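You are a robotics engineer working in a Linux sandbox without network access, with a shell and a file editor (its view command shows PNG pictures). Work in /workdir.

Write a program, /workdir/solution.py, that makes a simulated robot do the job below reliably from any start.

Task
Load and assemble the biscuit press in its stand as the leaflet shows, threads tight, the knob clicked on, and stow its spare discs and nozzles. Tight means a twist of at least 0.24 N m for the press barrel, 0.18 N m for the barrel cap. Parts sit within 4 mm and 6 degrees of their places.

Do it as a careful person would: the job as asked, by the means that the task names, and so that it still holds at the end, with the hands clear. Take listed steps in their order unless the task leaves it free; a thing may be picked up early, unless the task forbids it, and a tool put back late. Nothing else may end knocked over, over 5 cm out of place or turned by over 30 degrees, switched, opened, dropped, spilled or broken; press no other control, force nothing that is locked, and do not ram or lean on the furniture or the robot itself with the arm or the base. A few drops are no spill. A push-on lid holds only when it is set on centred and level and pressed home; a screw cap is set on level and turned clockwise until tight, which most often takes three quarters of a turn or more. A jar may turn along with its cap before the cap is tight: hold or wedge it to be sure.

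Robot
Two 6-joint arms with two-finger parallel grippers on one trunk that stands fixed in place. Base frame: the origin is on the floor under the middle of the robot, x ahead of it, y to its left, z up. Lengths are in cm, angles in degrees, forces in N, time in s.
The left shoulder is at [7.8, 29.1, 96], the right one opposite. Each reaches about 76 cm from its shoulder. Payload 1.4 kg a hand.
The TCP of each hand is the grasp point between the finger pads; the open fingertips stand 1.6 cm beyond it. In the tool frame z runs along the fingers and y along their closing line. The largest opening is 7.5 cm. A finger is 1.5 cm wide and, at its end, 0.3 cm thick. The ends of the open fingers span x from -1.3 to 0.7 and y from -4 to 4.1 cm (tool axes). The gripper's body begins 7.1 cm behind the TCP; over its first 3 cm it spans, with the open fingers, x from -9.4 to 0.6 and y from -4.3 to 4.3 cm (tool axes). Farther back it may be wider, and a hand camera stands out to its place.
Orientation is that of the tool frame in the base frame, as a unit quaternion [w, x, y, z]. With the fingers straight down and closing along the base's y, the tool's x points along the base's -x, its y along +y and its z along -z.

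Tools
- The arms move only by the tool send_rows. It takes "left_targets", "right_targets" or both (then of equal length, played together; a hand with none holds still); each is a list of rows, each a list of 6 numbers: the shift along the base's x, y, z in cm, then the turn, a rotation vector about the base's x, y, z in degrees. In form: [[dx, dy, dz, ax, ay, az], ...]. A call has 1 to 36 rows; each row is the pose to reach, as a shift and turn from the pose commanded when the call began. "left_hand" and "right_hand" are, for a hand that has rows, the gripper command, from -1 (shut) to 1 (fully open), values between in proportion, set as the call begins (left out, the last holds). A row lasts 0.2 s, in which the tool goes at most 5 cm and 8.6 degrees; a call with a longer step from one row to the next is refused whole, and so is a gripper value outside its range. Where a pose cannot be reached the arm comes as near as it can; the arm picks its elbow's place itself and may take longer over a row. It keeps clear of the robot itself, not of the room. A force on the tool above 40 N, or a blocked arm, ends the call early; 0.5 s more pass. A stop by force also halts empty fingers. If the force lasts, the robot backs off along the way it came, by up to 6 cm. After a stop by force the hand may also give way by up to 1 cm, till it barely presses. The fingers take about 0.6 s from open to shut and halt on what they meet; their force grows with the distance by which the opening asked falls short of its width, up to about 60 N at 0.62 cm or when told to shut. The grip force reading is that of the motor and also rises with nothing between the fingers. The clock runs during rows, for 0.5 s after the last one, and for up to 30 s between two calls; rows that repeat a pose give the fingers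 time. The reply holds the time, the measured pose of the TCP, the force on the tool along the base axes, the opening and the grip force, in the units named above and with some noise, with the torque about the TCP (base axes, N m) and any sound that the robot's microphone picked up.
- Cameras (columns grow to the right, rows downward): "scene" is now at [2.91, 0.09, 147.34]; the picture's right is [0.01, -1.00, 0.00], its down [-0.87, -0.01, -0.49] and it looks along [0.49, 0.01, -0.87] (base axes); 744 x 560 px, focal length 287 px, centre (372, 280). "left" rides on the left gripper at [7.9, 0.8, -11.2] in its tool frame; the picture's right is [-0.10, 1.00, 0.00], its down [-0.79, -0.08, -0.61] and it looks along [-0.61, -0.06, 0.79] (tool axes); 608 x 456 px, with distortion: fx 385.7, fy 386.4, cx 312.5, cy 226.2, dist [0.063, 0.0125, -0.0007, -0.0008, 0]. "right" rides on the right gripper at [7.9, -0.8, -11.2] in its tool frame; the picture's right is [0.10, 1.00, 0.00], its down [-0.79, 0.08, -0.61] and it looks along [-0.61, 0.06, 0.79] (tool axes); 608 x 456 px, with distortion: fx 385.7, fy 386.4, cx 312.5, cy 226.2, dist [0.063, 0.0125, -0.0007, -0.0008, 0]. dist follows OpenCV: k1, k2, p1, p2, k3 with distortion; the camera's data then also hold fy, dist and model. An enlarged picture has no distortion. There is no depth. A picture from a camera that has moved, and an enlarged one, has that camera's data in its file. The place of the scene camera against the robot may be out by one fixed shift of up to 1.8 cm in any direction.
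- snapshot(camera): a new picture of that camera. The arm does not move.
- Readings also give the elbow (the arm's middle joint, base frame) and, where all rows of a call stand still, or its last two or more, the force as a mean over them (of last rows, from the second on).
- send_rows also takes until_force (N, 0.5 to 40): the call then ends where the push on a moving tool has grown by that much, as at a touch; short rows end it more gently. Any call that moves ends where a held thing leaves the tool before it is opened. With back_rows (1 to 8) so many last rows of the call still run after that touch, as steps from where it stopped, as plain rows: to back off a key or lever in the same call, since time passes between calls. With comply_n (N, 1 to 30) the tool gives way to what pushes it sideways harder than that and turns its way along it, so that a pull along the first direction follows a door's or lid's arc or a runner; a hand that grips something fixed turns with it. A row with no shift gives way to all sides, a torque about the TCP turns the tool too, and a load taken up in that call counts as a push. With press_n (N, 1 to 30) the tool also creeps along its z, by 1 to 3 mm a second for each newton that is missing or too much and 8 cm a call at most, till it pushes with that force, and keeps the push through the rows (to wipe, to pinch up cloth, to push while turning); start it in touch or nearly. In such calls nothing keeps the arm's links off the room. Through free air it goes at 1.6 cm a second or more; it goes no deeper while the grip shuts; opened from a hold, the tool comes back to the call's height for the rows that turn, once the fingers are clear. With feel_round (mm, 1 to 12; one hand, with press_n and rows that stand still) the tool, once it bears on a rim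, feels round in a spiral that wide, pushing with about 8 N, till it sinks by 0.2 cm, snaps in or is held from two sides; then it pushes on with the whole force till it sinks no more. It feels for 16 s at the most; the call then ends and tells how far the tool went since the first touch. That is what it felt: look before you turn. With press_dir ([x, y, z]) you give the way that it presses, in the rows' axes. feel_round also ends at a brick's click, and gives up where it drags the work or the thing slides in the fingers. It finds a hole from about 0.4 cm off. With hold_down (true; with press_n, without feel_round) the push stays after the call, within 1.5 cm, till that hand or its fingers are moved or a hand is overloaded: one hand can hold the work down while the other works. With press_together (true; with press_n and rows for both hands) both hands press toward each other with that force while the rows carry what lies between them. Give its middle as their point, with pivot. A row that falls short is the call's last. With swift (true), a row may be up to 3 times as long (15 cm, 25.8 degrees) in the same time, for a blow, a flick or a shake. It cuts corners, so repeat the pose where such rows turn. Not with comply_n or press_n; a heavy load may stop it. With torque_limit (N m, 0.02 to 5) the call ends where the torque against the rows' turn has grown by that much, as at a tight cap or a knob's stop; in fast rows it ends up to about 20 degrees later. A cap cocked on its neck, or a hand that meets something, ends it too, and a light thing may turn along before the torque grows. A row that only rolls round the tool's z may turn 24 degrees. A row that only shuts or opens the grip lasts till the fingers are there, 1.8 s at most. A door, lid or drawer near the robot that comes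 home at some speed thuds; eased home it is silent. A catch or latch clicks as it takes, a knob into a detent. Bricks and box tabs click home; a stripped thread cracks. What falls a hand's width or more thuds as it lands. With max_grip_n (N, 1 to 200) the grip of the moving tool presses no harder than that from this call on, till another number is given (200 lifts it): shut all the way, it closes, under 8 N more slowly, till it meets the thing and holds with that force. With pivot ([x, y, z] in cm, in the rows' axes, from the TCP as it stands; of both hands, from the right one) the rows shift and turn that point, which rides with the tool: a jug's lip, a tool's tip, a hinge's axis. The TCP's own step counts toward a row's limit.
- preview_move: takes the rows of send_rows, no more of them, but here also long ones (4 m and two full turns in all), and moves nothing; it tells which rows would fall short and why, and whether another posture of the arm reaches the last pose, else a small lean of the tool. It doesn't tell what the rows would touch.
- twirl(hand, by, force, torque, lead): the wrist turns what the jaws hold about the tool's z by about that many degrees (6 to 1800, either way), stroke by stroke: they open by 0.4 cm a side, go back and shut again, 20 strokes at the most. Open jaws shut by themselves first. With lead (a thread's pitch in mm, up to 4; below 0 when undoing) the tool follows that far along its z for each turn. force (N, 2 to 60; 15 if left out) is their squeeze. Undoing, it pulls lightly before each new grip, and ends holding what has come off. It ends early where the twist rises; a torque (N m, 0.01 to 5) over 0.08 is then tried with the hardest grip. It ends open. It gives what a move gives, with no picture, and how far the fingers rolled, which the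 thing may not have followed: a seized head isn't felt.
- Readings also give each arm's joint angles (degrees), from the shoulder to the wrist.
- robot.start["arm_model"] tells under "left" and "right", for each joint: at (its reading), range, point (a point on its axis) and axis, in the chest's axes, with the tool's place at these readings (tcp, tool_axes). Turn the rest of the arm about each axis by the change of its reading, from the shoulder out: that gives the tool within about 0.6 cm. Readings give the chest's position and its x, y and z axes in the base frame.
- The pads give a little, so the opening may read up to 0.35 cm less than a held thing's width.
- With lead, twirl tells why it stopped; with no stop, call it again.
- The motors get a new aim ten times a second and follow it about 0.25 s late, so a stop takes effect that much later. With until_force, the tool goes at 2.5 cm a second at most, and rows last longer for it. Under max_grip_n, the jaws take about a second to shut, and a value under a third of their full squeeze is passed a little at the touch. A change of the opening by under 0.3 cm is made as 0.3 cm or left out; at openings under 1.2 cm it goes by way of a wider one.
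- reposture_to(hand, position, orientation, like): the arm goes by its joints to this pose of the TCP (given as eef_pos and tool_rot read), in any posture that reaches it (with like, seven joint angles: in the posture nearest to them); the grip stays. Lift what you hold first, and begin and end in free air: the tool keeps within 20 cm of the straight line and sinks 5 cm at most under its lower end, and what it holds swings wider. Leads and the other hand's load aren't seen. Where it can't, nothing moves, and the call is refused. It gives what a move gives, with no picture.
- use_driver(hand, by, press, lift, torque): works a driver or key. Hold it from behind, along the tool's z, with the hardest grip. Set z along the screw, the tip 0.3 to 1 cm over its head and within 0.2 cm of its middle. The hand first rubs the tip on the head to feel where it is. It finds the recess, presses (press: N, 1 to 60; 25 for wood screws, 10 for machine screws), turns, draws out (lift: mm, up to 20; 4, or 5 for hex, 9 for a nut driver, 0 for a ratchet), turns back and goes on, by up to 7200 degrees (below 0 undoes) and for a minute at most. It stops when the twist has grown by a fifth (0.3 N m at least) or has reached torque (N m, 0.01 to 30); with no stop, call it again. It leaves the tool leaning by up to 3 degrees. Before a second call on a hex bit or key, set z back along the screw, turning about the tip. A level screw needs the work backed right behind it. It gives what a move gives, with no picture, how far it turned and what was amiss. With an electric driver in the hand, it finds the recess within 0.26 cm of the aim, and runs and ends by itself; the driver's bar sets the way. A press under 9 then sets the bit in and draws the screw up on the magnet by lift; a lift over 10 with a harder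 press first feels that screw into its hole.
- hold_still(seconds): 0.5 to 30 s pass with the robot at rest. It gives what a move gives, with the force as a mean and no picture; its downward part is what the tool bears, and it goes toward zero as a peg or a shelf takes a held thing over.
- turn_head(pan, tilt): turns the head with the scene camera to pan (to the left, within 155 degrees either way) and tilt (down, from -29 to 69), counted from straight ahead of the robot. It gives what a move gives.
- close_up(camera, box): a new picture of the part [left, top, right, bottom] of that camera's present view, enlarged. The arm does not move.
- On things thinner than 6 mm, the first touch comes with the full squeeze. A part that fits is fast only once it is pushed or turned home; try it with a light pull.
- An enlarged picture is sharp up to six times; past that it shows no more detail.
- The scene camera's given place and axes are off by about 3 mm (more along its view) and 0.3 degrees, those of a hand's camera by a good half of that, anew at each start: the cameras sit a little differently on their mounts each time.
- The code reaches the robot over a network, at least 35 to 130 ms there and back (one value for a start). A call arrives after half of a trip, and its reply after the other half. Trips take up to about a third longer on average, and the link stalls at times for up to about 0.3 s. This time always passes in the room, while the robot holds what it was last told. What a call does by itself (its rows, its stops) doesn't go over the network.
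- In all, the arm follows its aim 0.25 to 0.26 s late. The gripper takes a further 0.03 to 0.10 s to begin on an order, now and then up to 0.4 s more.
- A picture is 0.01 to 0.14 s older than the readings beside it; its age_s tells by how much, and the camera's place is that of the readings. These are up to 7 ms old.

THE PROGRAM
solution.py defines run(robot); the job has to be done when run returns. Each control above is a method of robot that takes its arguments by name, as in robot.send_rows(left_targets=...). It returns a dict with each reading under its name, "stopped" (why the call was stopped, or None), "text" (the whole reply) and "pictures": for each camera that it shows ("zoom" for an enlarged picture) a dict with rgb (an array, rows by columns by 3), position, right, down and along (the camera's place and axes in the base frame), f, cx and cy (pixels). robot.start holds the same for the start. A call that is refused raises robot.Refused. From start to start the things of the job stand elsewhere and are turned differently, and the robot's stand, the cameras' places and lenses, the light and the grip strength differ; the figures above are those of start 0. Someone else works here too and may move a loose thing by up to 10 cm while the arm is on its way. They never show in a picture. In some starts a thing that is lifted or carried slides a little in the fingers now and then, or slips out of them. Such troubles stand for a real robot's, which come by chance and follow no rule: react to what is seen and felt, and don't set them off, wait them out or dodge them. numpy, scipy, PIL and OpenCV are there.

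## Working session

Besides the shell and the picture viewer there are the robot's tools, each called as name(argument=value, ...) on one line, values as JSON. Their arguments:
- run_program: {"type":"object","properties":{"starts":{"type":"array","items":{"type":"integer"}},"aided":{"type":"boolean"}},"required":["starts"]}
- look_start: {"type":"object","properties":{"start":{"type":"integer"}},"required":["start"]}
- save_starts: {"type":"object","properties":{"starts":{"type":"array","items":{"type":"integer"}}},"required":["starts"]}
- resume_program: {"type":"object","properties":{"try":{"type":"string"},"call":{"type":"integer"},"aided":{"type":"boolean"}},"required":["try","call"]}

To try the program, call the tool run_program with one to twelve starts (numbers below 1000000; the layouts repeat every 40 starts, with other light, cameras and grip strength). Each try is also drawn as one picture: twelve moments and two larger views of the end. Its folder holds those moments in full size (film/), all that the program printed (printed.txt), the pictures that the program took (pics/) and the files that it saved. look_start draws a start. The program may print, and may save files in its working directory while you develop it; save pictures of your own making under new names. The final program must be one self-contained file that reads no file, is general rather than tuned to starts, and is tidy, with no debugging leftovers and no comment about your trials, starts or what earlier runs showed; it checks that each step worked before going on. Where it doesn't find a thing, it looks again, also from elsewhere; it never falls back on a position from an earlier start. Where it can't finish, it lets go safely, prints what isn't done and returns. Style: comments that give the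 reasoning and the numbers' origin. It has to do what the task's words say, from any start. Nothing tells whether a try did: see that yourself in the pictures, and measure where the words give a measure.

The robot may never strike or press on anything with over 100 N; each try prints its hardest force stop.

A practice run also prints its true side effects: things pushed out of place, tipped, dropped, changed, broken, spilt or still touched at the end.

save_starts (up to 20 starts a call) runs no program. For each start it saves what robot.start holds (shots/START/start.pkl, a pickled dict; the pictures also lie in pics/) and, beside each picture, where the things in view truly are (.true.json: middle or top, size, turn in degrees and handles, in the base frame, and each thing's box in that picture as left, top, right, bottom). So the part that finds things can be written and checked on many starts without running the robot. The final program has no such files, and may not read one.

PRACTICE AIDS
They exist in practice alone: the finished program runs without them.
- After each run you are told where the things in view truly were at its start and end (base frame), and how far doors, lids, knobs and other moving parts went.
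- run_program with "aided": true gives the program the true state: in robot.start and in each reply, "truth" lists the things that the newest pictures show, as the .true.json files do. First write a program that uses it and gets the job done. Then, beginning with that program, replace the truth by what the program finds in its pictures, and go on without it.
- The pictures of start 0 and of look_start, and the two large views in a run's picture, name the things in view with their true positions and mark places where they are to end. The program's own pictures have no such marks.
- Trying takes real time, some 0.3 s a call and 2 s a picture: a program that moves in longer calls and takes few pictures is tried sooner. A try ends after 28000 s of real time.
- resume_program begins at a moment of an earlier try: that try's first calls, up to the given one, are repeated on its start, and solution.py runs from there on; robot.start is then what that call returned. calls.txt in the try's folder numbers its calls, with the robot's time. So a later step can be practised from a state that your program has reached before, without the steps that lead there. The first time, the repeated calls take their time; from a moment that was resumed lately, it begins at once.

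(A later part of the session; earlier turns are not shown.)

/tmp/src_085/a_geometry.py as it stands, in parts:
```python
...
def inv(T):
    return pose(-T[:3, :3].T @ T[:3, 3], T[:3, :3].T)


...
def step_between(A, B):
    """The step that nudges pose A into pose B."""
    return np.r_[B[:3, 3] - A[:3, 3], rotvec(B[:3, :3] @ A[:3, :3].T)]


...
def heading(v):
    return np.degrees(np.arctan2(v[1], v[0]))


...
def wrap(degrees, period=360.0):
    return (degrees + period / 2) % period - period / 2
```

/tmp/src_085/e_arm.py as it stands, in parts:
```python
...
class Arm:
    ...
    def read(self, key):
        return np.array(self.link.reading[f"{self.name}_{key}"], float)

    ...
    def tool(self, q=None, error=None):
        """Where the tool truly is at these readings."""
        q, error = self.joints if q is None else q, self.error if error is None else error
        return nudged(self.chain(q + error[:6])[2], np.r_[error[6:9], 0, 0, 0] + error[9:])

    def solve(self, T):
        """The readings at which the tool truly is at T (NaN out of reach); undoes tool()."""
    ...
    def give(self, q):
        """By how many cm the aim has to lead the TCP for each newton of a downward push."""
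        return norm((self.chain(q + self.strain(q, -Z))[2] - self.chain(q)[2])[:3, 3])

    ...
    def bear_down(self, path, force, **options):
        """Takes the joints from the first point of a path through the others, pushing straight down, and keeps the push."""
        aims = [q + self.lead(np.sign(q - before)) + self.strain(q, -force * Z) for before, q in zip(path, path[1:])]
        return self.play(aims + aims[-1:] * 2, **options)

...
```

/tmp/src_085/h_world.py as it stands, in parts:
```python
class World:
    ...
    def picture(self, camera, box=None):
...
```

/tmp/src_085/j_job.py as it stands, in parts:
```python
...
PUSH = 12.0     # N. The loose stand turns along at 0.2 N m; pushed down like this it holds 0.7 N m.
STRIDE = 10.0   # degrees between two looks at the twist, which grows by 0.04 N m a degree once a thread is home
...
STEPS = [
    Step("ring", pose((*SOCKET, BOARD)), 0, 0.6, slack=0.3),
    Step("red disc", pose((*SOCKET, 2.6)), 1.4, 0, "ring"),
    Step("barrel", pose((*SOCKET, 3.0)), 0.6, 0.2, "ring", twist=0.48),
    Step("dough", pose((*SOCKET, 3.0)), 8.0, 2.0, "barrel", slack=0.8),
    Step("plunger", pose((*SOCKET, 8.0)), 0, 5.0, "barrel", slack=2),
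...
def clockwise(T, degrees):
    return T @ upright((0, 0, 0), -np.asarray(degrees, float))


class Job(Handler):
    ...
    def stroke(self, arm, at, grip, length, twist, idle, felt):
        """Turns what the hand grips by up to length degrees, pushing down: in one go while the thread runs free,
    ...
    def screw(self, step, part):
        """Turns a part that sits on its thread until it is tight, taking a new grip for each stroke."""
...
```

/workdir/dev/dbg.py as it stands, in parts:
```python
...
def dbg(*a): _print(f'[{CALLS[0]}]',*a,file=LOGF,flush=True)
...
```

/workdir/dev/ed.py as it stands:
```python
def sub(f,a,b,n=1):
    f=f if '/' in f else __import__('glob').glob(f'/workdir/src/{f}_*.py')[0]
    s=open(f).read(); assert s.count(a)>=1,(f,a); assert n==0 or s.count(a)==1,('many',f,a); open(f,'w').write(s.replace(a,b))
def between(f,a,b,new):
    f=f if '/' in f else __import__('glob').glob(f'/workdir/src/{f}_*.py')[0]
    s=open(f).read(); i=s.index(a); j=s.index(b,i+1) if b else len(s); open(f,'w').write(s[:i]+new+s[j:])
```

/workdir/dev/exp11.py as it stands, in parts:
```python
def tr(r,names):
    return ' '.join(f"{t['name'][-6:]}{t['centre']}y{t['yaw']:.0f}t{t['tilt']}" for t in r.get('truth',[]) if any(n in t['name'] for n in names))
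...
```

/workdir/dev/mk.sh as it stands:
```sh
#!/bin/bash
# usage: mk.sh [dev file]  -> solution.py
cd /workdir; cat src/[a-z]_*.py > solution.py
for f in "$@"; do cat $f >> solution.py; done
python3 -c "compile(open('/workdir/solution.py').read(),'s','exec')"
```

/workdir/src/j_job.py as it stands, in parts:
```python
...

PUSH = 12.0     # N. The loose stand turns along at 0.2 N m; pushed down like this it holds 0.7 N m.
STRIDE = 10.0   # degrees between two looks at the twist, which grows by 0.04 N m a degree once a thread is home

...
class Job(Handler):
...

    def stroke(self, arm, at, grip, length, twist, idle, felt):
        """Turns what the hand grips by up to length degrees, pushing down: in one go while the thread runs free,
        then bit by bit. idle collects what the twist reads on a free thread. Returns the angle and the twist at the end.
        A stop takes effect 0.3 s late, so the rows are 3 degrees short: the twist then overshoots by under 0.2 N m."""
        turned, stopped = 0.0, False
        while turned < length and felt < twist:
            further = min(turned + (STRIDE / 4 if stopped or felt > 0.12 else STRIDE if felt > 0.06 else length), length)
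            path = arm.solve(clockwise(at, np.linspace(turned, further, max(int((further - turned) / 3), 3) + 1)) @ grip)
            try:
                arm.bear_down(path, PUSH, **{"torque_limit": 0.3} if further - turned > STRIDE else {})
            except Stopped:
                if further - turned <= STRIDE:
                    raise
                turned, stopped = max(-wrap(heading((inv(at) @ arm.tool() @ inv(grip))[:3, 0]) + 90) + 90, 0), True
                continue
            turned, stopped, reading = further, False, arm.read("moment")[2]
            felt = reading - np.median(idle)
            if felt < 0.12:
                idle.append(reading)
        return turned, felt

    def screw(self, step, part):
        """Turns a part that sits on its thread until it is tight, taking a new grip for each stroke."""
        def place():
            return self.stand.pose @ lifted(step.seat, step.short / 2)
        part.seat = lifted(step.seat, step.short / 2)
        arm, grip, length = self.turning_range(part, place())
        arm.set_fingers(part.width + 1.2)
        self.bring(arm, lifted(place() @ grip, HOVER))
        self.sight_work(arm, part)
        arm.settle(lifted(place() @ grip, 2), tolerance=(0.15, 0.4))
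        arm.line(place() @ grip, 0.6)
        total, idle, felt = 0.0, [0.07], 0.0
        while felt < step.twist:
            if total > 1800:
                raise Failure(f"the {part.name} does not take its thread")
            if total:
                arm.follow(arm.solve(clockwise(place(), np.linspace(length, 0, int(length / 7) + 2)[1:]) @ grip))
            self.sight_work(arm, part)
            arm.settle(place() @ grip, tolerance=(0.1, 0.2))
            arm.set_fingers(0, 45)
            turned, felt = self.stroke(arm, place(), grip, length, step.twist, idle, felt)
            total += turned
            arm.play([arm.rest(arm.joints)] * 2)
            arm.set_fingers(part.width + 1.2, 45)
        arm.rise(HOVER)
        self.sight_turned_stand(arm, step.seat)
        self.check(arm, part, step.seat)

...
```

```bash
cd /workdir; sed -n 1,85p src/h_world.py; cat dev/log.sh; cat dev/dbg.py; cat dev/exp11.py; cat dev/quit.py
```

```text
class World:
    """What is known of the room, and the looks and free moves that keep it up to date."""

    def __init__(self, robot):
        self.link, self.parts = Link(robot), make_parts()
        self.arms = [Arm(self.link, name) for name in ("left", "right")]
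        self.room, self.stand, self.hues = Room(self.parts), self.parts["stand"], {}
        self.glimpses = []      # places where a search was unsure, and a closer look may tell

    def picture(self, camera, box=None):
        if box is None:
            shot = self.link.call("snapshot", camera=camera)["pictures"][camera]
        else:
            shot = self.link.call("close_up", camera=camera, box=[float(edge) for edge in box])["pictures"]["zoom"]
        picture = Picture(shot, self.hues.get(camera))
        self.hues.setdefault(camera, picture.table_hue)
        return picture

    # -- the head camera --

    def enlarged(self, centre, half):
        """The head camera's close-up of the table within half (cm, along x and y) of a point."""
        view = self.overview
        corners = view.pixel([(centre[0] + i * half[0], centre[1] + j * half[1], self.room.table) for i in (-1, 1) for j in (-1, 1)])
        size = np.minimum(max(np.ptp(corners, axis=0) / (4, 3)) * np.array([4, 3]), view.size)
        low = np.clip((corners.min(0) + corners.max(0) - size) / 2, 0, view.size - size)
        return self.picture("scene", [*low, *(low + size)])

    def tiles(self):
        """Close-ups of all that the arms can reach: 15 to 75 cm ahead and some 50 cm to either side."""
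        return [self.enlarged((x, y), (21, 31)) for x in (33, 58) for y in (-20, 26)]

    def accept(self, part, fits, needed=FOUND):
        """Takes a part's pose from the best of some fits and returns that fit, if it is good enough."""
        best = max(fits, key=lambda fit: merit(fit, part), default=None)
        if best is None or merit(best, part) < needed:
            part.pose = None
            return None
        part.pose = best.pose
        if part.name == "drying block":
            self.spot_discs(best.picture)
        if part.name == "dough" and part.carrier:
            part.carrier.pose = part.pose @ inv(part.laid_out)
        return best

    def spot(self, pictures, part, others=()):
        """Searches pictures for a part: as it was laid out or, once it has been handled, however it may lie."""
        bodies = self.room.bodies(part) + list(others)
        if part.laid_out is not None:
            fits = [fit for picture in pictures for fit in search(picture, part, self.room, bodies)]
            found = self.accept(part, fits)
            self.glimpses += [fit.pose[:3, 3] for fit in fits if not found and merit(fit, part) > TRACKED]
            return found
        part.carrier = None
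        if self.accept(part, [fit for picture in pictures for fit in search_fallen(picture, part, self.room, bodies)]):
            part.leads.append(part.middle)

    def spot_discs(self, picture):
        """The discs start on the drying block: one flat on its pedestal, two on edge in its slots."""
        rack = self.parts["drying block"]
        places = [pose((*PEDESTAL, 2.2))] + [on_edge(*slot, 1.2) for slot in BLOCK_SLOTS]
        discs = [part for part in self.parts.values() if part.carrier is rack]

        def fits(turn):
            turned_rack = Body(rack.solids, rack.pose @ upright((0, 0, 0), turn))
            return turned_rack.pose, [max((Fit(picture, Body(disc.solids, turned_rack.pose @ place), lying(0.4, 2, 2), [turned_rack])
                                           .slide(0.8).refine() for place in places), key=lambda f: f.score) for disc in discs]

        rack.pose, found = max(fits(0), fits(180), key=lambda option: sum(fit.score for fit in option[1]))
        for disc, fit in zip(discs, found):
            disc.pose = fit.pose if fit.score > TRACKED else None

    def missing(self):
        """The things to search for. The saucer and the discs are found by way of the dough and the drying block."""
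        rack = self.parts["drying block"]
        return [part for part in self.parts.values()
                if part.pose is None and part.name != "saucer" and not (part.carrier is rack and rack.pose is None)]

    def spot_missing(self, pictures, others=()):
        for part in self.missing():
            self.spot(pictures, part, others)

    def survey(self):
#!/bin/bash
# log.sh RUN [from to] : brief or full dbg log
f=$(ls -d /workdir/runs/$(printf %03d $1)_*${S:+start$S} | head -1)/dbg.txt
if [ -z "$2" ]; then grep -v -e '   bear' -e 'follow at' -e '  sight' -e '  settle' -e '  fingers' -e ' J want' -e '^  File' -e '^    ' -e SAVED $f | sed 's/np.float64//g' | cut -c1-220
else awk -F'[][]' -v a=$2 -v b=$3 '($2>=a&&$2<=b)' $f | sed 's/np.float64//g; s/  */ /g' | cut -c1-200; fi

# ---- development wrappers ----
import pickle,time,os,traceback,sys,glob
exec(open('/workdir/dev/draw.py').read())
np.set_printoptions(precision=2,suppress=True,linewidth=200)
LOGF=open('dbg.txt','w'); CALLS=[0]; W=[None]; FITS=[]; TIMES={}; T0=time.time()
_print=print
def dbg(*a): _print(f'[{CALLS[0]}]',*a,file=LOGF,flush=True)
_call=Link.call
def call(self,control,**k):
    t0=time.time(); r=_call(self,control,**k); TIMES[control]=TIMES.get(control,np.zeros(2))+(1,time.time()-t0)
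    if control!='preview_move': CALLS[0]+=1
    if r.get('stopped') or 'leant' in r.get('text','') or 'sound' in r.get('text','').lower() or 'hear' in r.get('text','').lower(): dbg('TEXT',control,r.get('stopped'),[l for l in r['text'].split('\n') if not l.startswith(('left_','right_','chest','head','t:'))])
    return r
Link.call=call
def wrapfit(name):
    f=getattr(World,name)
    def g(self,arm,picture,*a,**k):
        del FITS[:]; n=0; r=f(self,arm,picture,*a,**k)
        ft=(TRK[0] if name!='sight_fingers' else FITS[-1]) if FITS else None
        if ft is not None:
            dbg(' ',name,getattr(ft.body,'name','dough' if name=='sight_load' else '?'),bool(r),f'sc {ft.score:.2f} '+'/'.join(f'{x.score:.2f}' for x in FITS)+f' col {ft.colour_share(0):.2f} seen {ft.seen:.0f} cam',ft.state[:6],'body',ft.state[6:])
            if name!='sight_fingers':
                cv2.imwrite(f'ov/{CALLS[0]:04d}.png',np.asarray(picture.shot['rgb'])[...,::-1])
                pickle.dump(dict(shot={k:v for k,v in picture.shot.items() if k!='rgb'},hue=self.hues[arm.name],start=ft.start,prior=ft.prior,state=ft.state,score=ft.score,truth=self.link.reading.get('truth'),stand=self.stand.pose,result=(bool(r),ft.body.pose),name=getattr(ft.body,'name','dough'),held=ft.body.held,opening=arm.opening,
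                    others=[(getattr(b,'name','hand'),b.pose,b.held) for b in ft.others]),open(f"ov/{CALLS[0]:04d}_{len(picture.__dict__.get('dbgfits',[]))}.pkl",'wb'))
            picture.__dict__.setdefault('dbgfits',[]).append(ft)
            cv2.imwrite(f'ov/{CALLS[0]:04d}_{arm.name[0]}.jpg',overlay(picture.dbgfits,1.5,crop=False)[...,::-1])
        del FITS[:]
        return r
    setattr(World,name,g)
os.makedirs('ov',exist_ok=True)
_refine=Fit.refine
def refine(self):
    _refine(self); FITS.append(self); del FITS[:-40]; return self
Fit.refine=refine
TRK=[None]; _track=track
def track(*a,**k):
    TRK[0]=_track(*a,**k); return TRK[0]
wrapfit('sight'); wrapfit('sight_fingers'); wrapfit('sight_load')
VERB=[False]; JV=[False]; FOL=open('follows.pkl','wb')
_follow=Arm.follow
def follow(self,path,*a,**k):
    q0=self.joints; d0=self.drag.copy(); r=_follow(self,path,*a,**k)
    pickle.dump(dict(c=CALLS[0],arm=self.name,q0=q0,path=np.array(path),q=self.joints,drag=d0,F=self.read('contact_force'),load=self.load.name if self.load else None),FOL); FOL.flush()
    if VERB[0]: dbg('   follow at',(self.tool()@self.hold)[:3,3] if self.load else apply(self.tool(),TIP),'miss',step_between(self.tool(),self.tool(path[-1])),'F',self.read('contact_force'))
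    if JV[0]: dbg('   J want',path[-1]-q0,'miss',path[-1]-self.joints,'drag',self.drag[0],self.drag[1])
    return r
Arm.follow=follow
_settle=Arm.settle
def settle(self,T,point=TIP,*a,**k):
    c=CALLS[0]; _settle(self,T,point,*a,**k); dbg('  settle',CALLS[0]-c,'calls, miss',apply(T,point)-apply(self.tool(),point),step_between(self.tool(),T)[3:])
Arm.settle=settle
_sf=Arm.set_fingers
def sf(self,o,*a,**k):
    _sf(self,o,*a,**k); dbg('  fingers',o,'->',self.opening,self.read('finger_force'))
Arm.set_fingers=sf
def save(w,tag):
    st=dict(calls=CALLS[0],hues=w.hues,room={k:v for k,v in w.room.__dict__.items() if k not in('parts','busy')},overview=(w.overview.shot,w.overview.table_hue),
        parts={n:{k:(v.name if k=='carrier' and v else v) for k,v in p.__dict__.items() if k in('pose','seat','held','carrier','laid_out','done','not_at','leads')} for n,p in w.parts.items()},
        arms=[{k:(v.name if k=='load' and v else v) for k,v in a.__dict__.items() if k!='link'} for a in w.arms],
        extra={k:v for k,v in w.__dict__.items() if isinstance(v,(int,float,set,bool,np.ndarray))})
    pickle.dump(st,open(f'state_{CALLS[0]}.pkl','wb')); dbg('SAVED',tag)
def restore(cls,robot,path):
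    st=pickle.load(open(path,'rb'))
    pics=robot.start.get('pictures',{})
    for n in('left','right'): pics.setdefault(n,st['overview'][0])
    robot.start['pictures']=pics
    for k,v in (('chest position',[0.02,-0.02,96.0]),): robot.start.setdefault(k,v)
    w=cls(robot); w.hues=st['hues']; w.room.__dict__.update(st['room']); w.overview=Picture(*st['overview']); CALLS[0]=st['calls']; w.__dict__.update(st['extra'])
    for n,d in st['parts'].items(): w.parts[n].__dict__.update(d); w.parts[n].carrier=w.parts.get(d.get('carrier'))
    for a,d in zip(w.arms,st['arms']):
        a.__dict__.update(d); a.load=w.parts[d['load']] if d['load'] else None
    return w

def begin(cls,robot):
    if robot.start['t']>0:
        path=open('/workdir/dev/resume.txt').read().strip(); return restore(cls,robot,glob.glob('/workdir/runs/'+path)[0])
    w=cls(robot); w.survey(); dbg({n:(p.middle.round(1).tolist() if p.pose is not None else None) for n,p in w.parts.items()}); save(w,'survey'); return w
def tr(r,names):
    return ' '.join(f"{t['name'][-6:]}{t['centre']}y{t['yaw']:.0f}t{t['tilt']}" for t in r.get('truth',[]) if any(n in t['name'] for n in names))
def wraplog(cls,name,verb=False,show=lambda r:r):
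    f=getattr(cls,name)
    def g(self,*a,**k):
        old=VERB[0]; VERB[0]=verb or old; t=time.process_time()
        try: r=f(self,*a,**k)
        finally: VERB[0]=old
        dbg(name,show(r),f'{time.process_time()-t:.1f}s'); return r
    setattr(cls,name,g)
wraplog(Handler,'lower',True); wraplog(Job,'stroke'); wraplog(Job,'turning_range',show=lambda r:(r[0].name,angle(r[1][:3,2],-Z),r[2]))
wraplog(Job,'take',show=lambda r:(r[0].arm.name,round(r[0].cost,1),'tilt',angle((r[0].target@r[0].grip)[:3,2],-Z).round()))
_bd=Arm.bear_down
def bd(self,path,force,**k):
    r=_bd(self,path,force,**k); dbg('   bear',force,'z',self.tool()[2,3].round(2),'lag',(path[-1]-self.joints)[5].round(2),'F',self.read('contact_force'),'M',self.read('moment')); return r
Arm.bear_down=bd
def print(*a): _print(*a); dbg('PRINT',*a)
wraplog(World,'look_round',show=lambda r:{n[:6]:(p.middle.round().astype(int).tolist() if p.pose is not None else None) for n,p in W[0].parts.items() if p.seat is None}); wraplog(World,'find_missing',show=lambda r:[p.name for p in W[0].missing()]); wraplog(Job,'push_knob')
_co=Job.carry_out
def co(self,step):
    _co(self,step)
    dbg('DONE',step.name,f"t={self.link.reading['t']:.0f}",tr(self.link.reading,[step.name.split()[-1]])); save(self,step.name)
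Job.carry_out=co
_ss=Job.sight_seated
def ss(self,arm,picture,part):
    e=part.pose; del FITS[:]; r=_ss(self,arm,picture,part)
    if part.name in('dough','red disc'): cv2.imwrite(f'ov/{CALLS[0]:04d}.png',np.asarray(picture.shot['rgb'])[...,::-1])
    dbg('seated?',part.name,None if r is None else ((apply(r,Z*part.grip)-apply(e,Z*part.grip)),angle(e[:3,2],r[:3,2]).round(1)),np.array([f.score for f in FITS]) if FITS else ''); return r
Job.sight_seated=ss
_ga=Handler.gauge
def ga(self,arm):
    r=_ga(self,arm); dbg('gauge',arm.load.name,r[1],f'sc {TRK[0].score:.2f} load',(inv(self.stand.pose)@arm.load.pose)[:3,3],tr(self.link.reading,[arm.load.name.split()[-1]]+['end ring']*(arm.load.name=='barrel'))); return r
Handler.gauge=ga
wraplog(Arm,'support')
_sk=World.seek
def sk(self,part):
    if not part.leads: return
    L=np.array(part.leads); t=time.process_time(); _sk(self,part)
    dbg('SEEK',part.name,L.round().tolist(),'->',None if part.pose is None else (part.middle.round(1).tolist(),'tilt',round(part.tilt),'hd',round(heading(part.pose[:3,2]))),f'{time.process_time()-t:.0f}s',tr(self.link.reading,[part.name.split()[-1]])); save(self,'seek')
World.seek=sk
_sfa=search_fallen
def search_fallen(picture,part,room,bodies,place=None):
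    t=time.process_time(); fits=list(_sfa(picture,part,room,bodies,place)); best=sorted(fits,key=lambda f:-merit(f,part))[:3]
    dbg('  fallen',part.name,f'{time.process_time()-t:.0f}s',[(round(merit(f,part),2),round(f.score,2),apply(f.pose,Z*part.height/2).round(1).tolist(),round(angle(f.pose[:3,2],Z))) for f in best])
    k=f'ov/{CALLS[0]:04d}_f{len(glob.glob(f"ov/{CALLS[0]:04d}_f*.pk"))}'
    pickle.dump(dict(shot=picture.shot,hue=picture.table_hue,pose=picture.pose,part=part.name,place=place,truth=W[0].link.reading.get('truth'),room={k:v for k,v in room.__dict__.items() if k not in('parts','busy')},
        poses={n:p.pose for n,p in room.parts.items()},hand=[(b.solids[0].material,b.pose) for b in bodies if b.held],opening=[a.opening for a in W[0].arms]),open(k+'.pk','wb')) if not picture.shot['f']>500 or best else 0
    if best: cv2.imwrite(k+'.jpg',overlay(best[:1],1.5,crop=False)[...,::-1])
    return fits
_run=run; _Job=Job
def run(robot):
    global Job
    def make(robot):
        w=W[0]=begin(_Job,robot); w.survey=lambda:None; return w
    Job=make
    try: _run(robot)
    except Exception: dbg(traceback.format_exc())
    dbg('TIMES',{k:v.round().tolist() for k,v in TIMES.items()},'cpu',round(time.process_time()),'wall',round(time.time()-T0))
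    if W[0]:
        try:
            r=W[0].link.call('snapshot',camera='scene'); cv2.imwrite('end.png',np.asarray(W[0].enlarged(W[0].stand.middle+(4,0,0),(12,16)).shot['rgb'])[...,::-1])
        except Exception: pass
_pu=Arm.pulse
def pu(self,q,force):
    r=_pu(self,q,force); dbg('pulse',force,'tip',apply(self.tool(),TIP),'dq',self.joints-q,'F',self.read('contact_force'),'give',round(self.give(q),2),'snap' in r['text']); return r
Arm.pulse=pu

# no long searches while developing
_sw=World.sweep; SW=[0]
def sw(self):
    SW[0]+=1
    if any(p.laid_out is None and p.carrier is None for p in self.missing()): raise RuntimeError('long search')
    return _sw(self)
World.sweep=sw
```

```bash
cd /workdir; S=67 dev/log.sh 085 200 260 | cut -c1-260 | head -90
```

```text
dev/log.sh: line 3: printf: 085: invalid octal number
ls: cannot access '/workdir/runs/000_*start67': No such file or directory
awk: fatal: cannot open file `/dbg.txt' for reading: No such file or directory
```

```bash
cd /workdir; S=67 dev/log.sh 85 92 232 | grep -e bear -e stroke -e TEXT -e turning | cut -c1-200 | tail -50; echo; S=41 dev/log.sh 85 0 330 | grep -e bear -e stroke -e TEXT -e turning -e DONE | cut -c1-160 | tail -42
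```

```text
[163] turning_range ('right', (15.000000000427692), 180.0) 0.1s
[175] bear 12.0 z 85.21 lag 0.17 F [-3.7 -2. 9.5] M [0.19 0. 0.07]
[175] stroke (180.0, (0.0)) 0.1s
[182] bear 12.0 z 85.45 lag 0.21 F [-3.9 -3.7 10.3] M [ 0.19 -0.03 0.09]
[182] stroke (180.0, (0.01999999999999999)) 0.1s
[192] bear 12.0 z 85.4 lag 0.53 F [-4. -3. 9.3] M [0.11 0.03 0.08]
[192] stroke (180.0, (0.009999999999999995)) 0.1s
[200] bear 12.0 z 85.17 lag 0.19 F [-3.1 -3.8 10.4] M [0.18 0.09 0.07]
[200] stroke (180.0, (-0.0050000000000000044)) 0.1s
[210] bear 12.0 z 85.2 lag 0.1 F [-2.2 -2.6 10.6] M [ 0.14 -0.12 0.09]
[210] stroke (180.0, (0.01999999999999999)) 0.0s
[218] bear 12.0 z 85.3 lag 0.57 F [-2.7 -2.4 10.8] M [0.17 0.01 0.1 ]
[218] stroke (180.0, (0.024999999999999994)) 0.1s
[224] TEXT send_rows stopped in row 26 (right hand): the torque grew by the amount asked; the commanded pose is now the measured one ["right joints allow a turn about the tool's z of: [140.0, -100.0]"
[226] bear 12.0 z 85.58 lag 1.79 F [3. 0.5 8.7] M [0.18 0.11 0.4 ]
[227] bear 12.0 z 85.61 lag 3.64 F [1.8 0.6 8.5] M [0.16 0.12 0.65]
[227] stroke ((75.27436313793302), (0.5700000000000001)) 0.1s

[52] DONE ring t=112 d ring[50.7, 3.4, 76.0]y-162t0
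[90] DONE red disc t=177 n disc[50.7, 3.4, 75.8]y-142t0 n disc[43.5, -27.9, 76.4]y-76t93 n disc[39.2, -28.9, 76.4]y-76t93
[173] turning_range ('left', (22.500000000276668), 130.0) 0.0s
[189] bear 12.0 z 85.41 lag -0.09 F [-4.5 1.6 10. ] M [ 0.1 -0.25 0.05]
[189] stroke (130.0, (-0.020000000000000004)) 0.0s
[198] bear 12.0 z 85.73 lag -0.16 F [-6.2 2.6 11. ] M [ 0.05 -0.27 0.05]
[198] stroke (130.0, (-0.010000000000000002)) 0.0s
[205] bear 12.0 z 85.7 lag -0.3 F [-4.7 1.5 11.8] M [ 0.12 -0.11 0.07]
[205] stroke (130.0, (0.020000000000000004)) 0.1s
[212] bear 12.0 z 85.62 lag -0.15 F [-4.5 1.4 11.4] M [ 0.02 -0.23 0.06]
[212] stroke (130.0, (-6.938893903907228e-18)) 0.0s
[224] bear 12.0 z 85.67 lag 0.02 F [-5.9 2.2 11.9] M [ 0.07 -0.24 0.06]
[224] stroke (130.0, (0.0)) 0.0s
[233] bear 12.0 z 85.75 lag 0.08 F [-6.6 2. 11.5] M [-0.03 -0.32 0.09]
[233] stroke (130.0, (0.03)) 0.0s
[240] bear 12.0 z 85.47 lag -0.32 F [-5.2 0.6 11.9] M [ 0.15 -0.26 0.08]
[240] stroke (130.0, (0.020000000000000004)) 0.0s
[247] bear 12.0 z 85.73 lag -0.06 F [-5.1 1.7 12.5] M [ 0.04 -0.28 0.08]
[247] stroke (130.0, (0.015)) 0.1s
[259] TEXT send_rows stopped in row 25 (left hand): the torque grew by the amount asked; the commanded pose is now the measured one ["left joints allow a turn a
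[261] bear 12.0 z 85.5 lag -2.12 F [-3. -1.9 11.9] M [ 0.14 -0.26 0.4 ]
[262] bear 12.0 z 85.49 lag -3.96 F [-1.8 -1.2 13.9] M [ 0.19 -0.16 0.76]
[262] stroke ((73.59945684188293), (0.69)) 0.1s
[268] DONE barrel t=576 barrel[50.5, 3.5, 81.0]y174t0 el cap[41.2, 34.6, 73.7]y164t0
[305] DONE dough t=639 h roll[50.7, 3.5, 78.5]y128t0
```

```bash
cd /workdir; for r in 07 08; do for d in runs/${r}[0-9]_*; do [ -f $d/dbg.txt ] && { echo -n "$(basename $d): "; grep -e 'stroke' $d/dbg.txt | sed 's/np.float64//g; s/[(),]//g' | awk '{t+=$3; if($4>0.3){printf "%.0f/%.2f ",t,$4; t=0}}'; grep -c 'torque grew' $d/dbg.txt; }; done; done; ls runs/085_start67 | head -30
```

```text
070_start63: 0
071_start63: 0
072_start63: 0
073_start63: 1108/0.50 1095/0.60 2
073_start64: 1100/0.32 8/0.51 1100/0.56 1
073_start65: 1109/0.62 1090/0.61 1
073_start66: 1107/0.62 1091/0.37 2
074_start66: 0
075_start66: 0
076_start66: 0
077_start66: 0
078_start66: 0
079_start66: 0
080_start66: 0
082_start66: 0
083_start66: 0
084_start66: 0
085_start41: 1114/0.69 1093/0.53 2
085_start46: 1116/0.70 1080/0.33 10/0.66 1
085_start66: 0
085_start67: 1155/0.57 21/0.66 1090/0.43 2
calls.txt
dbg.txt
end.png
film
film.png
follows.pkl
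ov
pics
printed.txt
solution.py
state_19.pkl
state_269.pkl
state_300.pkl
state_368.pkl
state_473.pkl
state_49.pkl
state_550.pkl
state_584.pkl
state_618.pkl
state_643.pkl
state_671.pkl
state_92.pkl
```

```bash
cd /workdir; grep -h -i 'blocked' runs/0[4-8]*/dbg.txt | cut -c1-220 | sort | uniq -c | sort -rn | head; grep -h 'pulse' runs/085*/dbg.txt | sed 's/np.float64//g' | cut -c1-170
```

```text
      1 stopped in row 5 (right hand): the arm was blocked; the commanded pose is now the measured one
      1 [999] PRINT At the knob: the right arm was stopped: stopped in row 3 (right hand): the arm was blocked (hand on something outside); the commanded pose is now the measured one.
      1 [992] TEXT send_rows stopped in row 3 (right hand): the arm was blocked (hand on something outside); the commanded pose is now the measured one ["right joints allow a turn about the tool's z of: [50.0, -180.0]", 'stops s
      1 [940] PRINT At the knob: the right arm was stopped: stopped in row 3 (right hand): the arm was blocked; the commanded pose is now the measured one.
      1 [931] TEXT send_rows stopped in row 3 (right hand): the arm was blocked; the commanded pose is now the measured one ["right joints allow a turn about the tool's z of: [50.0, -180.0]", 'stops so far: 5', 'stopped in row 3
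      1 [875] PRINT At the knob: the right arm was stopped: stopped in row 3 (right hand): the arm was blocked; the commanded pose is now the measured one.
      1 [867] TEXT send_rows stopped in row 3 (right hand): the arm was blocked; the commanded pose is now the measured one ["right joints allow a turn about the tool's z of: [50.0, -180.0]", 'stops so far: 4', 'stopped in row 3
      1 [812] PRINT At the knob: the right arm was stopped: stopped in row 3 (right hand): the arm was blocked (hand on something outside); the commanded pose is now the measured one.
      1 [805] TEXT send_rows stopped in row 3 (right hand): the arm was blocked (hand on something outside); the commanded pose is now the measured one ["right joints allow a turn about the tool's z of: [50.0, -180.0]", 'stops s
      1 [755] X alone 14 q [ 39.7  51.7  52.9  42.2 104.   63.9] aim [ 39.6   56.55  55.31  48.16 103.79  62.57] tip [52.24  9.81 92.51] F [-0.6  0.4  3.5] stopped in row 5 (right hand): the arm was blocked (hand on something ou
[630] pulse 14 tip [49.79  4.2  92.75] dq [ 0.   0.1  0.1  0.2  0.3 -0.1] F [0.2 0.1 6.9] give 0.68 False
[631] pulse 17 tip [49.88  4.14 92.77] dq [-0.1  0.1  0.1  0.1  0.3 -0.1] F [-0.3 -1.1  7.4] give 0.68 False
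[632] pulse 20 tip [49.81  4.21 92.7 ] dq [ 0.   0.4 -0.4  0.6  0.3 -0.1] F [1.  0.5 7.5] give 0.68 True
[428] pulse 14 tip [50.69 18.01 92.9 ] dq [0.1 0.2 0.  0.2 0.4 0. ] F [ 0.2 -0.1  6.1] give 0.93 False
[429] pulse 17 tip [50.76 17.95 92.89] dq [ 0.   0.1  0.3 -0.1  0.3  0. ] F [3.7 2.5 7.4] give 0.93 True
[543] pulse 14 tip [46.17 -2.75 92.35] dq [0.  0.2 0.2 0.  0.4 0. ] F [-2.  -0.9  6. ] give 0.51 False
[544] pulse 17 tip [46.14 -2.71 92.25] dq [ 0.1  0.2  0.4 -0.2  0.5  0. ] F [-1.7 -1.   4.6] give 0.51 True
```

```bash
cd /workdir; cat > /tmp/e.py <<'EOF'
exec(open('/workdir/dev/ed.py').read())
sub('j','''PUSH = 12.0     # N. The loose stand turns along at 0.2 N m; pushed down like this it holds 0.7 N m.
''','''PUSH = 12.0     # N. The loose stand turns along at 0.2 N m; each newton of a push from above adds 0.04 N m to that.
''')
between('j','    def stroke(self','    def screw(self','''    def stroke(self, arm, at, grip, length, twist, idle, felt):
        """Turns what the hand grips by up to length degrees, pushing down: in one go while the thread runs free, then
        bit by bit with a harder push. idle collects what the twist reads on a free thread. Returns the angle and the
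        twist at the end. A stop takes effect 0.3 s late, so the rows are 3 degrees short."""
        turned, stopped, dragged = 0.0, False, 0.0
        while turned < length and felt < twist and dragged < 20:       # a twist that grows no more is turning the stand
            further = min(turned + (STRIDE / 4 if stopped or felt > 0.12 else STRIDE if felt > 0.06 else length), length)
            path = arm.solve(clockwise(at, np.linspace(turned, further, max(int((further - turned) / 3), 3) + 1)) @ grip)
            if further - turned <= STRIDE:      # an aim that leads the tool by 14 cm is taken for a blocked arm
                arm.bear_down(path, np.clip(11 / arm.give(path[-1]), PUSH, 1.6 * PUSH))
            else:
                try:
                    arm.bear_down(path, PUSH, torque_limit=0.15)
                except Stopped:
                    turned, stopped = max(-wrap(heading((inv(at) @ arm.tool() @ inv(grip))[:3, 0]) + 90) + 90, 0), True
                    continue
            reading = arm.read("moment")[2]
            felt = reading - np.median(idle)
            if felt < 0.12:
                idle.append(reading)
            else:
                dragged += further - turned
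            turned, stopped = further, False
        return turned, felt

''')
EOF
python3 /tmp/e.py; cat > dev/exp33.py <<'EOF'

# log the push through strokes 5 and 6
STEPS[:]=STEPS[:3]
_st=Job.stroke; NS=[0]
def st(self,arm,at,grip,length,twist,idle,felt):
    NS[0]+=1
    if NS[0]==6:
        for a in np.arange(0,length,15):
            path=arm.solve(clockwise(at,np.linspace(a,a+15,6))@grip); arm.bear_down(path,PUSH); dbg('   give',a,arm.give(path[-1]).round(2),'off',step_between(clockwise(at,a+15)@grip,arm.tool()))
        return length,0.0
    r=_st(self,arm,at,grip,length,twist,idle,felt)
    if NS[0]>=5: self.picture(arm.name); dbg('TRUE',tr(self.link.reading,['stand']))
    return r
Job.stroke=st
EOF
dev/mk.sh dev/dbg.py dev/exp11.py dev/exp33.py; echo 085_start67/state_92.pkl > dev/resume.txt; ls runs | tail -3
```

```text
085_start46
085_start66
085_start67
```

resume_program(try="085_start67", call=92, aided=true)

```text
start 67: the program ran to its end; ended at 640 s after 200 calls; force stops 0; side effects: none; picture: runs/086_start67/film.png
truly, at the start (base frame, cm): press stand middle [48.8, -7.6, 74.9], turned -86.0 degrees; six-sided end ring middle [43.2, 25.3, 73.8], turned -153.0 degrees; pattern disc middle [41.6, -24.5, 75.4], turned -89.0 degrees; pattern disc middle [43.8, -31.7, 76.4], turned -89.0 degrees; pattern disc middle [39.4, -31.8, 76.4], turned -89.0 degrees; chilled dough roll middle [36.7, -2.2, 75.9], turned 85.0 degrees; plunger middle [53.8, 30.3, 77.6], turned -90.0 degrees; piping nozzle middle [35.8, -17.8, 74.9], turned 177.0 degrees; piping nozzle middle [54.1, -29.3, 74.9], turned 45.0 degrees; press barrel middle [31.8, 22.0, 75.3], turned 43.0 degrees; barrel cap middle [50.3, 11.8, 73.7], turned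 -176.0 degrees; plunger knob middle [30.0, 6.5, 74.4], turned 92.0 degrees; saucer middle [36.7, -2.2, 73.6], turned 85.0 degrees; drying block middle [41.6, -28.3, 74.4], turned -89.0 degrees; pineapple biscuit middle [38.2, 43.6, 74.5], turned 170.0 degrees; pineapple biscuit middle [32.4, 43.6, 74.5], turned -70.0 degrees
truly, at the end (base frame, cm): press stand middle [47.9, -7.8, 74.9], turned -93.0 degrees; six-sided end ring middle [48.3, -2.0, 76.0], turned -156.0 degrees; pattern disc middle [48.4, -2.0, 75.8], turned -55.0 degrees; pattern disc middle [43.8, -31.7, 76.4], turned -89.0 degrees; pattern disc middle [39.4, -31.8, 76.4], turned -89.0 degrees; chilled dough roll middle [36.7, -2.2, 75.9], turned 85.0 degrees; plunger middle [53.8, 30.3, 77.6], turned -90.0 degrees; piping nozzle middle [35.8, -17.8, 74.9], turned 177.0 degrees; piping nozzle middle [54.1, -29.3, 74.9], turned 45.0 degrees; press barrel middle [48.3, -2.0, 81.0], turned 152.0 degrees; barrel cap middle [50.4, 11.7, 73.7], turned -175.0 degrees; plunger knob middle [30.0, 6.5, 74.4], turned 92.0 degrees; pineapple biscuit middle [32.4, 49.5, 74.5], turned -110.0 degrees; pineapple biscuit middle [32.4, 43.6, 74.5], turned -70.0 degrees; pineapple biscuit middle [32.4, 55.4, 74.5], turned -150.0 degrees; biscuit sheet middle [35.3, 49.5, 73.4], turned -90.0 degrees
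At the barrel: the left arm was stopped: stopped in row 8 (left hand): the held thing left the tool; the commanded pose is now the measured one.
The press is assembled.
```

```bash
cd /workdir; S=67 dev/log.sh 86 92 300 | grep -e bear -e stroke -e TEXT -e turning -e give -e TRUE -e PRINT -e SEEK| cut -c1-180 | tail -60; S=67 dev/log.sh 85 92 165 | grep -e TEXT -e PRINT | cut -c1-180
```

```text
[109] TEXT send_rows stopped in row 8 (left hand): the held thing left the tool; the commanded pose is now the measured one ["left joints allow a turn about the tool's z of: [170.0
[110] PRINT At the barrel: the left arm was stopped: stopped in row 8 (left hand): the held thing left the tool; the commanded pose is now the measured one.
[127] SEEK barrel [[34.0, 16.0, 75.0], [43.0, 10.0, 74.0]] -> ([41.9, 9.5, 75.8], 'tilt', 90, 'hd', 34) 15s barrel[42.4, 10.7, 75.2]y125t90 el cap[50.4, 11.7, 73.7]y-175t0
[178] turning_range ('right', (15.000000000427692), 180.0) 0.1s
[197] bear 12.0 z 85.28 lag 0.44 F [-2.5 -2.3 9.7] M [-0.05 0.06 0.1 ]
[197] stroke (180.0, (0.03)) 0.1s
[210] bear 12.0 z 84.97 lag 0.42 F [-2.9 -3.3 8.4] M [0. 0.09 0.1 ]
[210] stroke (180.0, (0.015)) 0.1s
[222] TEXT send_rows stopped in row 36 (right hand): the torque grew by the amount asked; the commanded pose is now the measured one ["right joints allow a turn about the tool's z 
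[224] bear 19.200000000000003 z 85.54 lag 0.54 F [-0.5 -1.5 22.1] M [0.12 0.1 0.09]
[225] TEXT send_rows stopped in row 14 (right hand): the torque grew by the amount asked; the commanded pose is now the measured one ["right joints allow a turn about the tool's z 
[227] bear 19.200000000000003 z 85.43 lag 0.69 F [-0.5 0.5 21.5] M [-0.16 0.2 0.11]
[228] bear 12.0 z 85.72 lag 0.75 F [-2.3 -2. 13.5] M [-0.23 0.18 0.09]
[228] stroke (180.0, (-0.010000000000000009)) 0.1s
[241] bear 12.0 z 85.29 lag 0.61 F [-2.8 -2.5 11.4] M [-0.14 0.17 0.1 ]
[241] stroke (180.0, (0.0050000000000000044)) 0.0s
[249] bear 12.0 z 85.18 lag 0.36 F [-2.1 -0.4 13.3] M [-0.13 0.16 0.05]
[249] stroke (180.0, (-0.05)) 0.1s
[250] TRUE stand[48.8, -7.6, 74.9]y-86t0
[256] bear 12.0 z 85.57 lag 0.17 F [3.1 2.2 6.1] M [0.01 0.13 0.08]
[256] give 0.0 0.46 off [-0.22 0.08 -0.32 -0.31 0.22 0.43]
[257] bear 12.0 z 85.59 lag 0.35 F [5. 3.1 8.4] M [-0.03 0.12 0.1 ]
[257] give 15.0 0.47 off [-0.24 0.15 -0.3 -0.27 0.39 0.66]
[258] bear 12.0 z 85.57 lag 0.63 F [3. 1.4 5.5] M [0.05 0.07 0.1 ]
[258] give 30.0 0.48 off [-0.27 0.06 -0.32 -0.18 0.39 0.86]
[259] bear 12.0 z 85.51 lag 0.08 F [ 5.2 3.9 10.7] M [0.05 0.25 0.06]
[259] give 45.0 0.49 off [-0.27 0.09 -0.38 -0.07 0.49 0.33]
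[260] bear 12.0 z 85.59 lag 0.03 F [4.8 2.9 8.2] M [0.04 0.25 0.12]
[260] give 60.0 0.5 off [-0.23 0.06 -0.3 -0.12 0.49 0.23]
[261] bear 12.0 z 85.56 lag 0.08 F [4.4 2.5 8.5] M [0.08 0.17 0.08]
[261] give 75.0 0.5 off [-0.2 0.02 -0.33 0.01 0.75 0.2 ]
[262] bear 12.0 z 85.2 lag 0.15 F [-1.1 -1.9 11.2] M [0.25 0.13 0.11]
[262] give 90.0 0.5 off [-0.19 -0.01 -0.69 -0.09 0.99 0.23]
[263] bear 12.0 z 85.13 lag 0.25 F [-2.4 -2.6 11.8] M [0.15 0.09 0.08]
[263] give 105.0 0.5 off [-0.29 -0.09 -0.75 -0.26 0.87 0.33]
[264] bear 12.0 z 85.12 lag 0.37 F [-2.1 -2.9 10.6] M [0.05 0.11 0.09]
[264] give 120.0 0.49 off [-0.28 -0.15 -0.77 -0.42 0.88 0.4 ]
[265] bear 12.0 z 85.21 lag 0.25 F [ 1.5 1.1 14.5] M [0.21 0. 0.1 ]
[265] give 135.0 0.48 off [-0.14 -0.08 -0.68 -0.57 0.9 0.26]
[266] bear 12.0 z 85.17 lag 0.32 F [-3.2 -2.4 11.4] M [-0.07 0.17 0.11]
[266] give 150.0 0.47 off [-0.24 -0.2 -0.72 -0.78 0.75 0.36]
[267] bear 12.0 z 85.18 lag 1.09 F [ 1.6 -0.5 13.5] M [-0.12 0.24 0.18]
[267] give 165.0 0.46 off [-0.06 -0.31 -0.71 -0.64 0.98 0.79]
[278] TEXT send_rows stopped in row 10 (right hand): the torque grew by the amount asked; the commanded pose is now the measured one ["right joints allow a turn about the tool's z 
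[280] bear 19.200000000000003 z 85.4 lag 2.11 F [ 4.7 2.1 13.6] M [0. 0.26 0.37]
[281] bear 19.200000000000003 z 85.39 lag 4.17 F [ 4.5 1.7 14.8] M [-0.03 0.3 0.71]
[281] stroke ((26.974605297357357), (0.615)) 0.1s
[282] TRUE stand[47.9, -7.8, 74.9]y-93t0
[290] PRINT The press is assembled.
```

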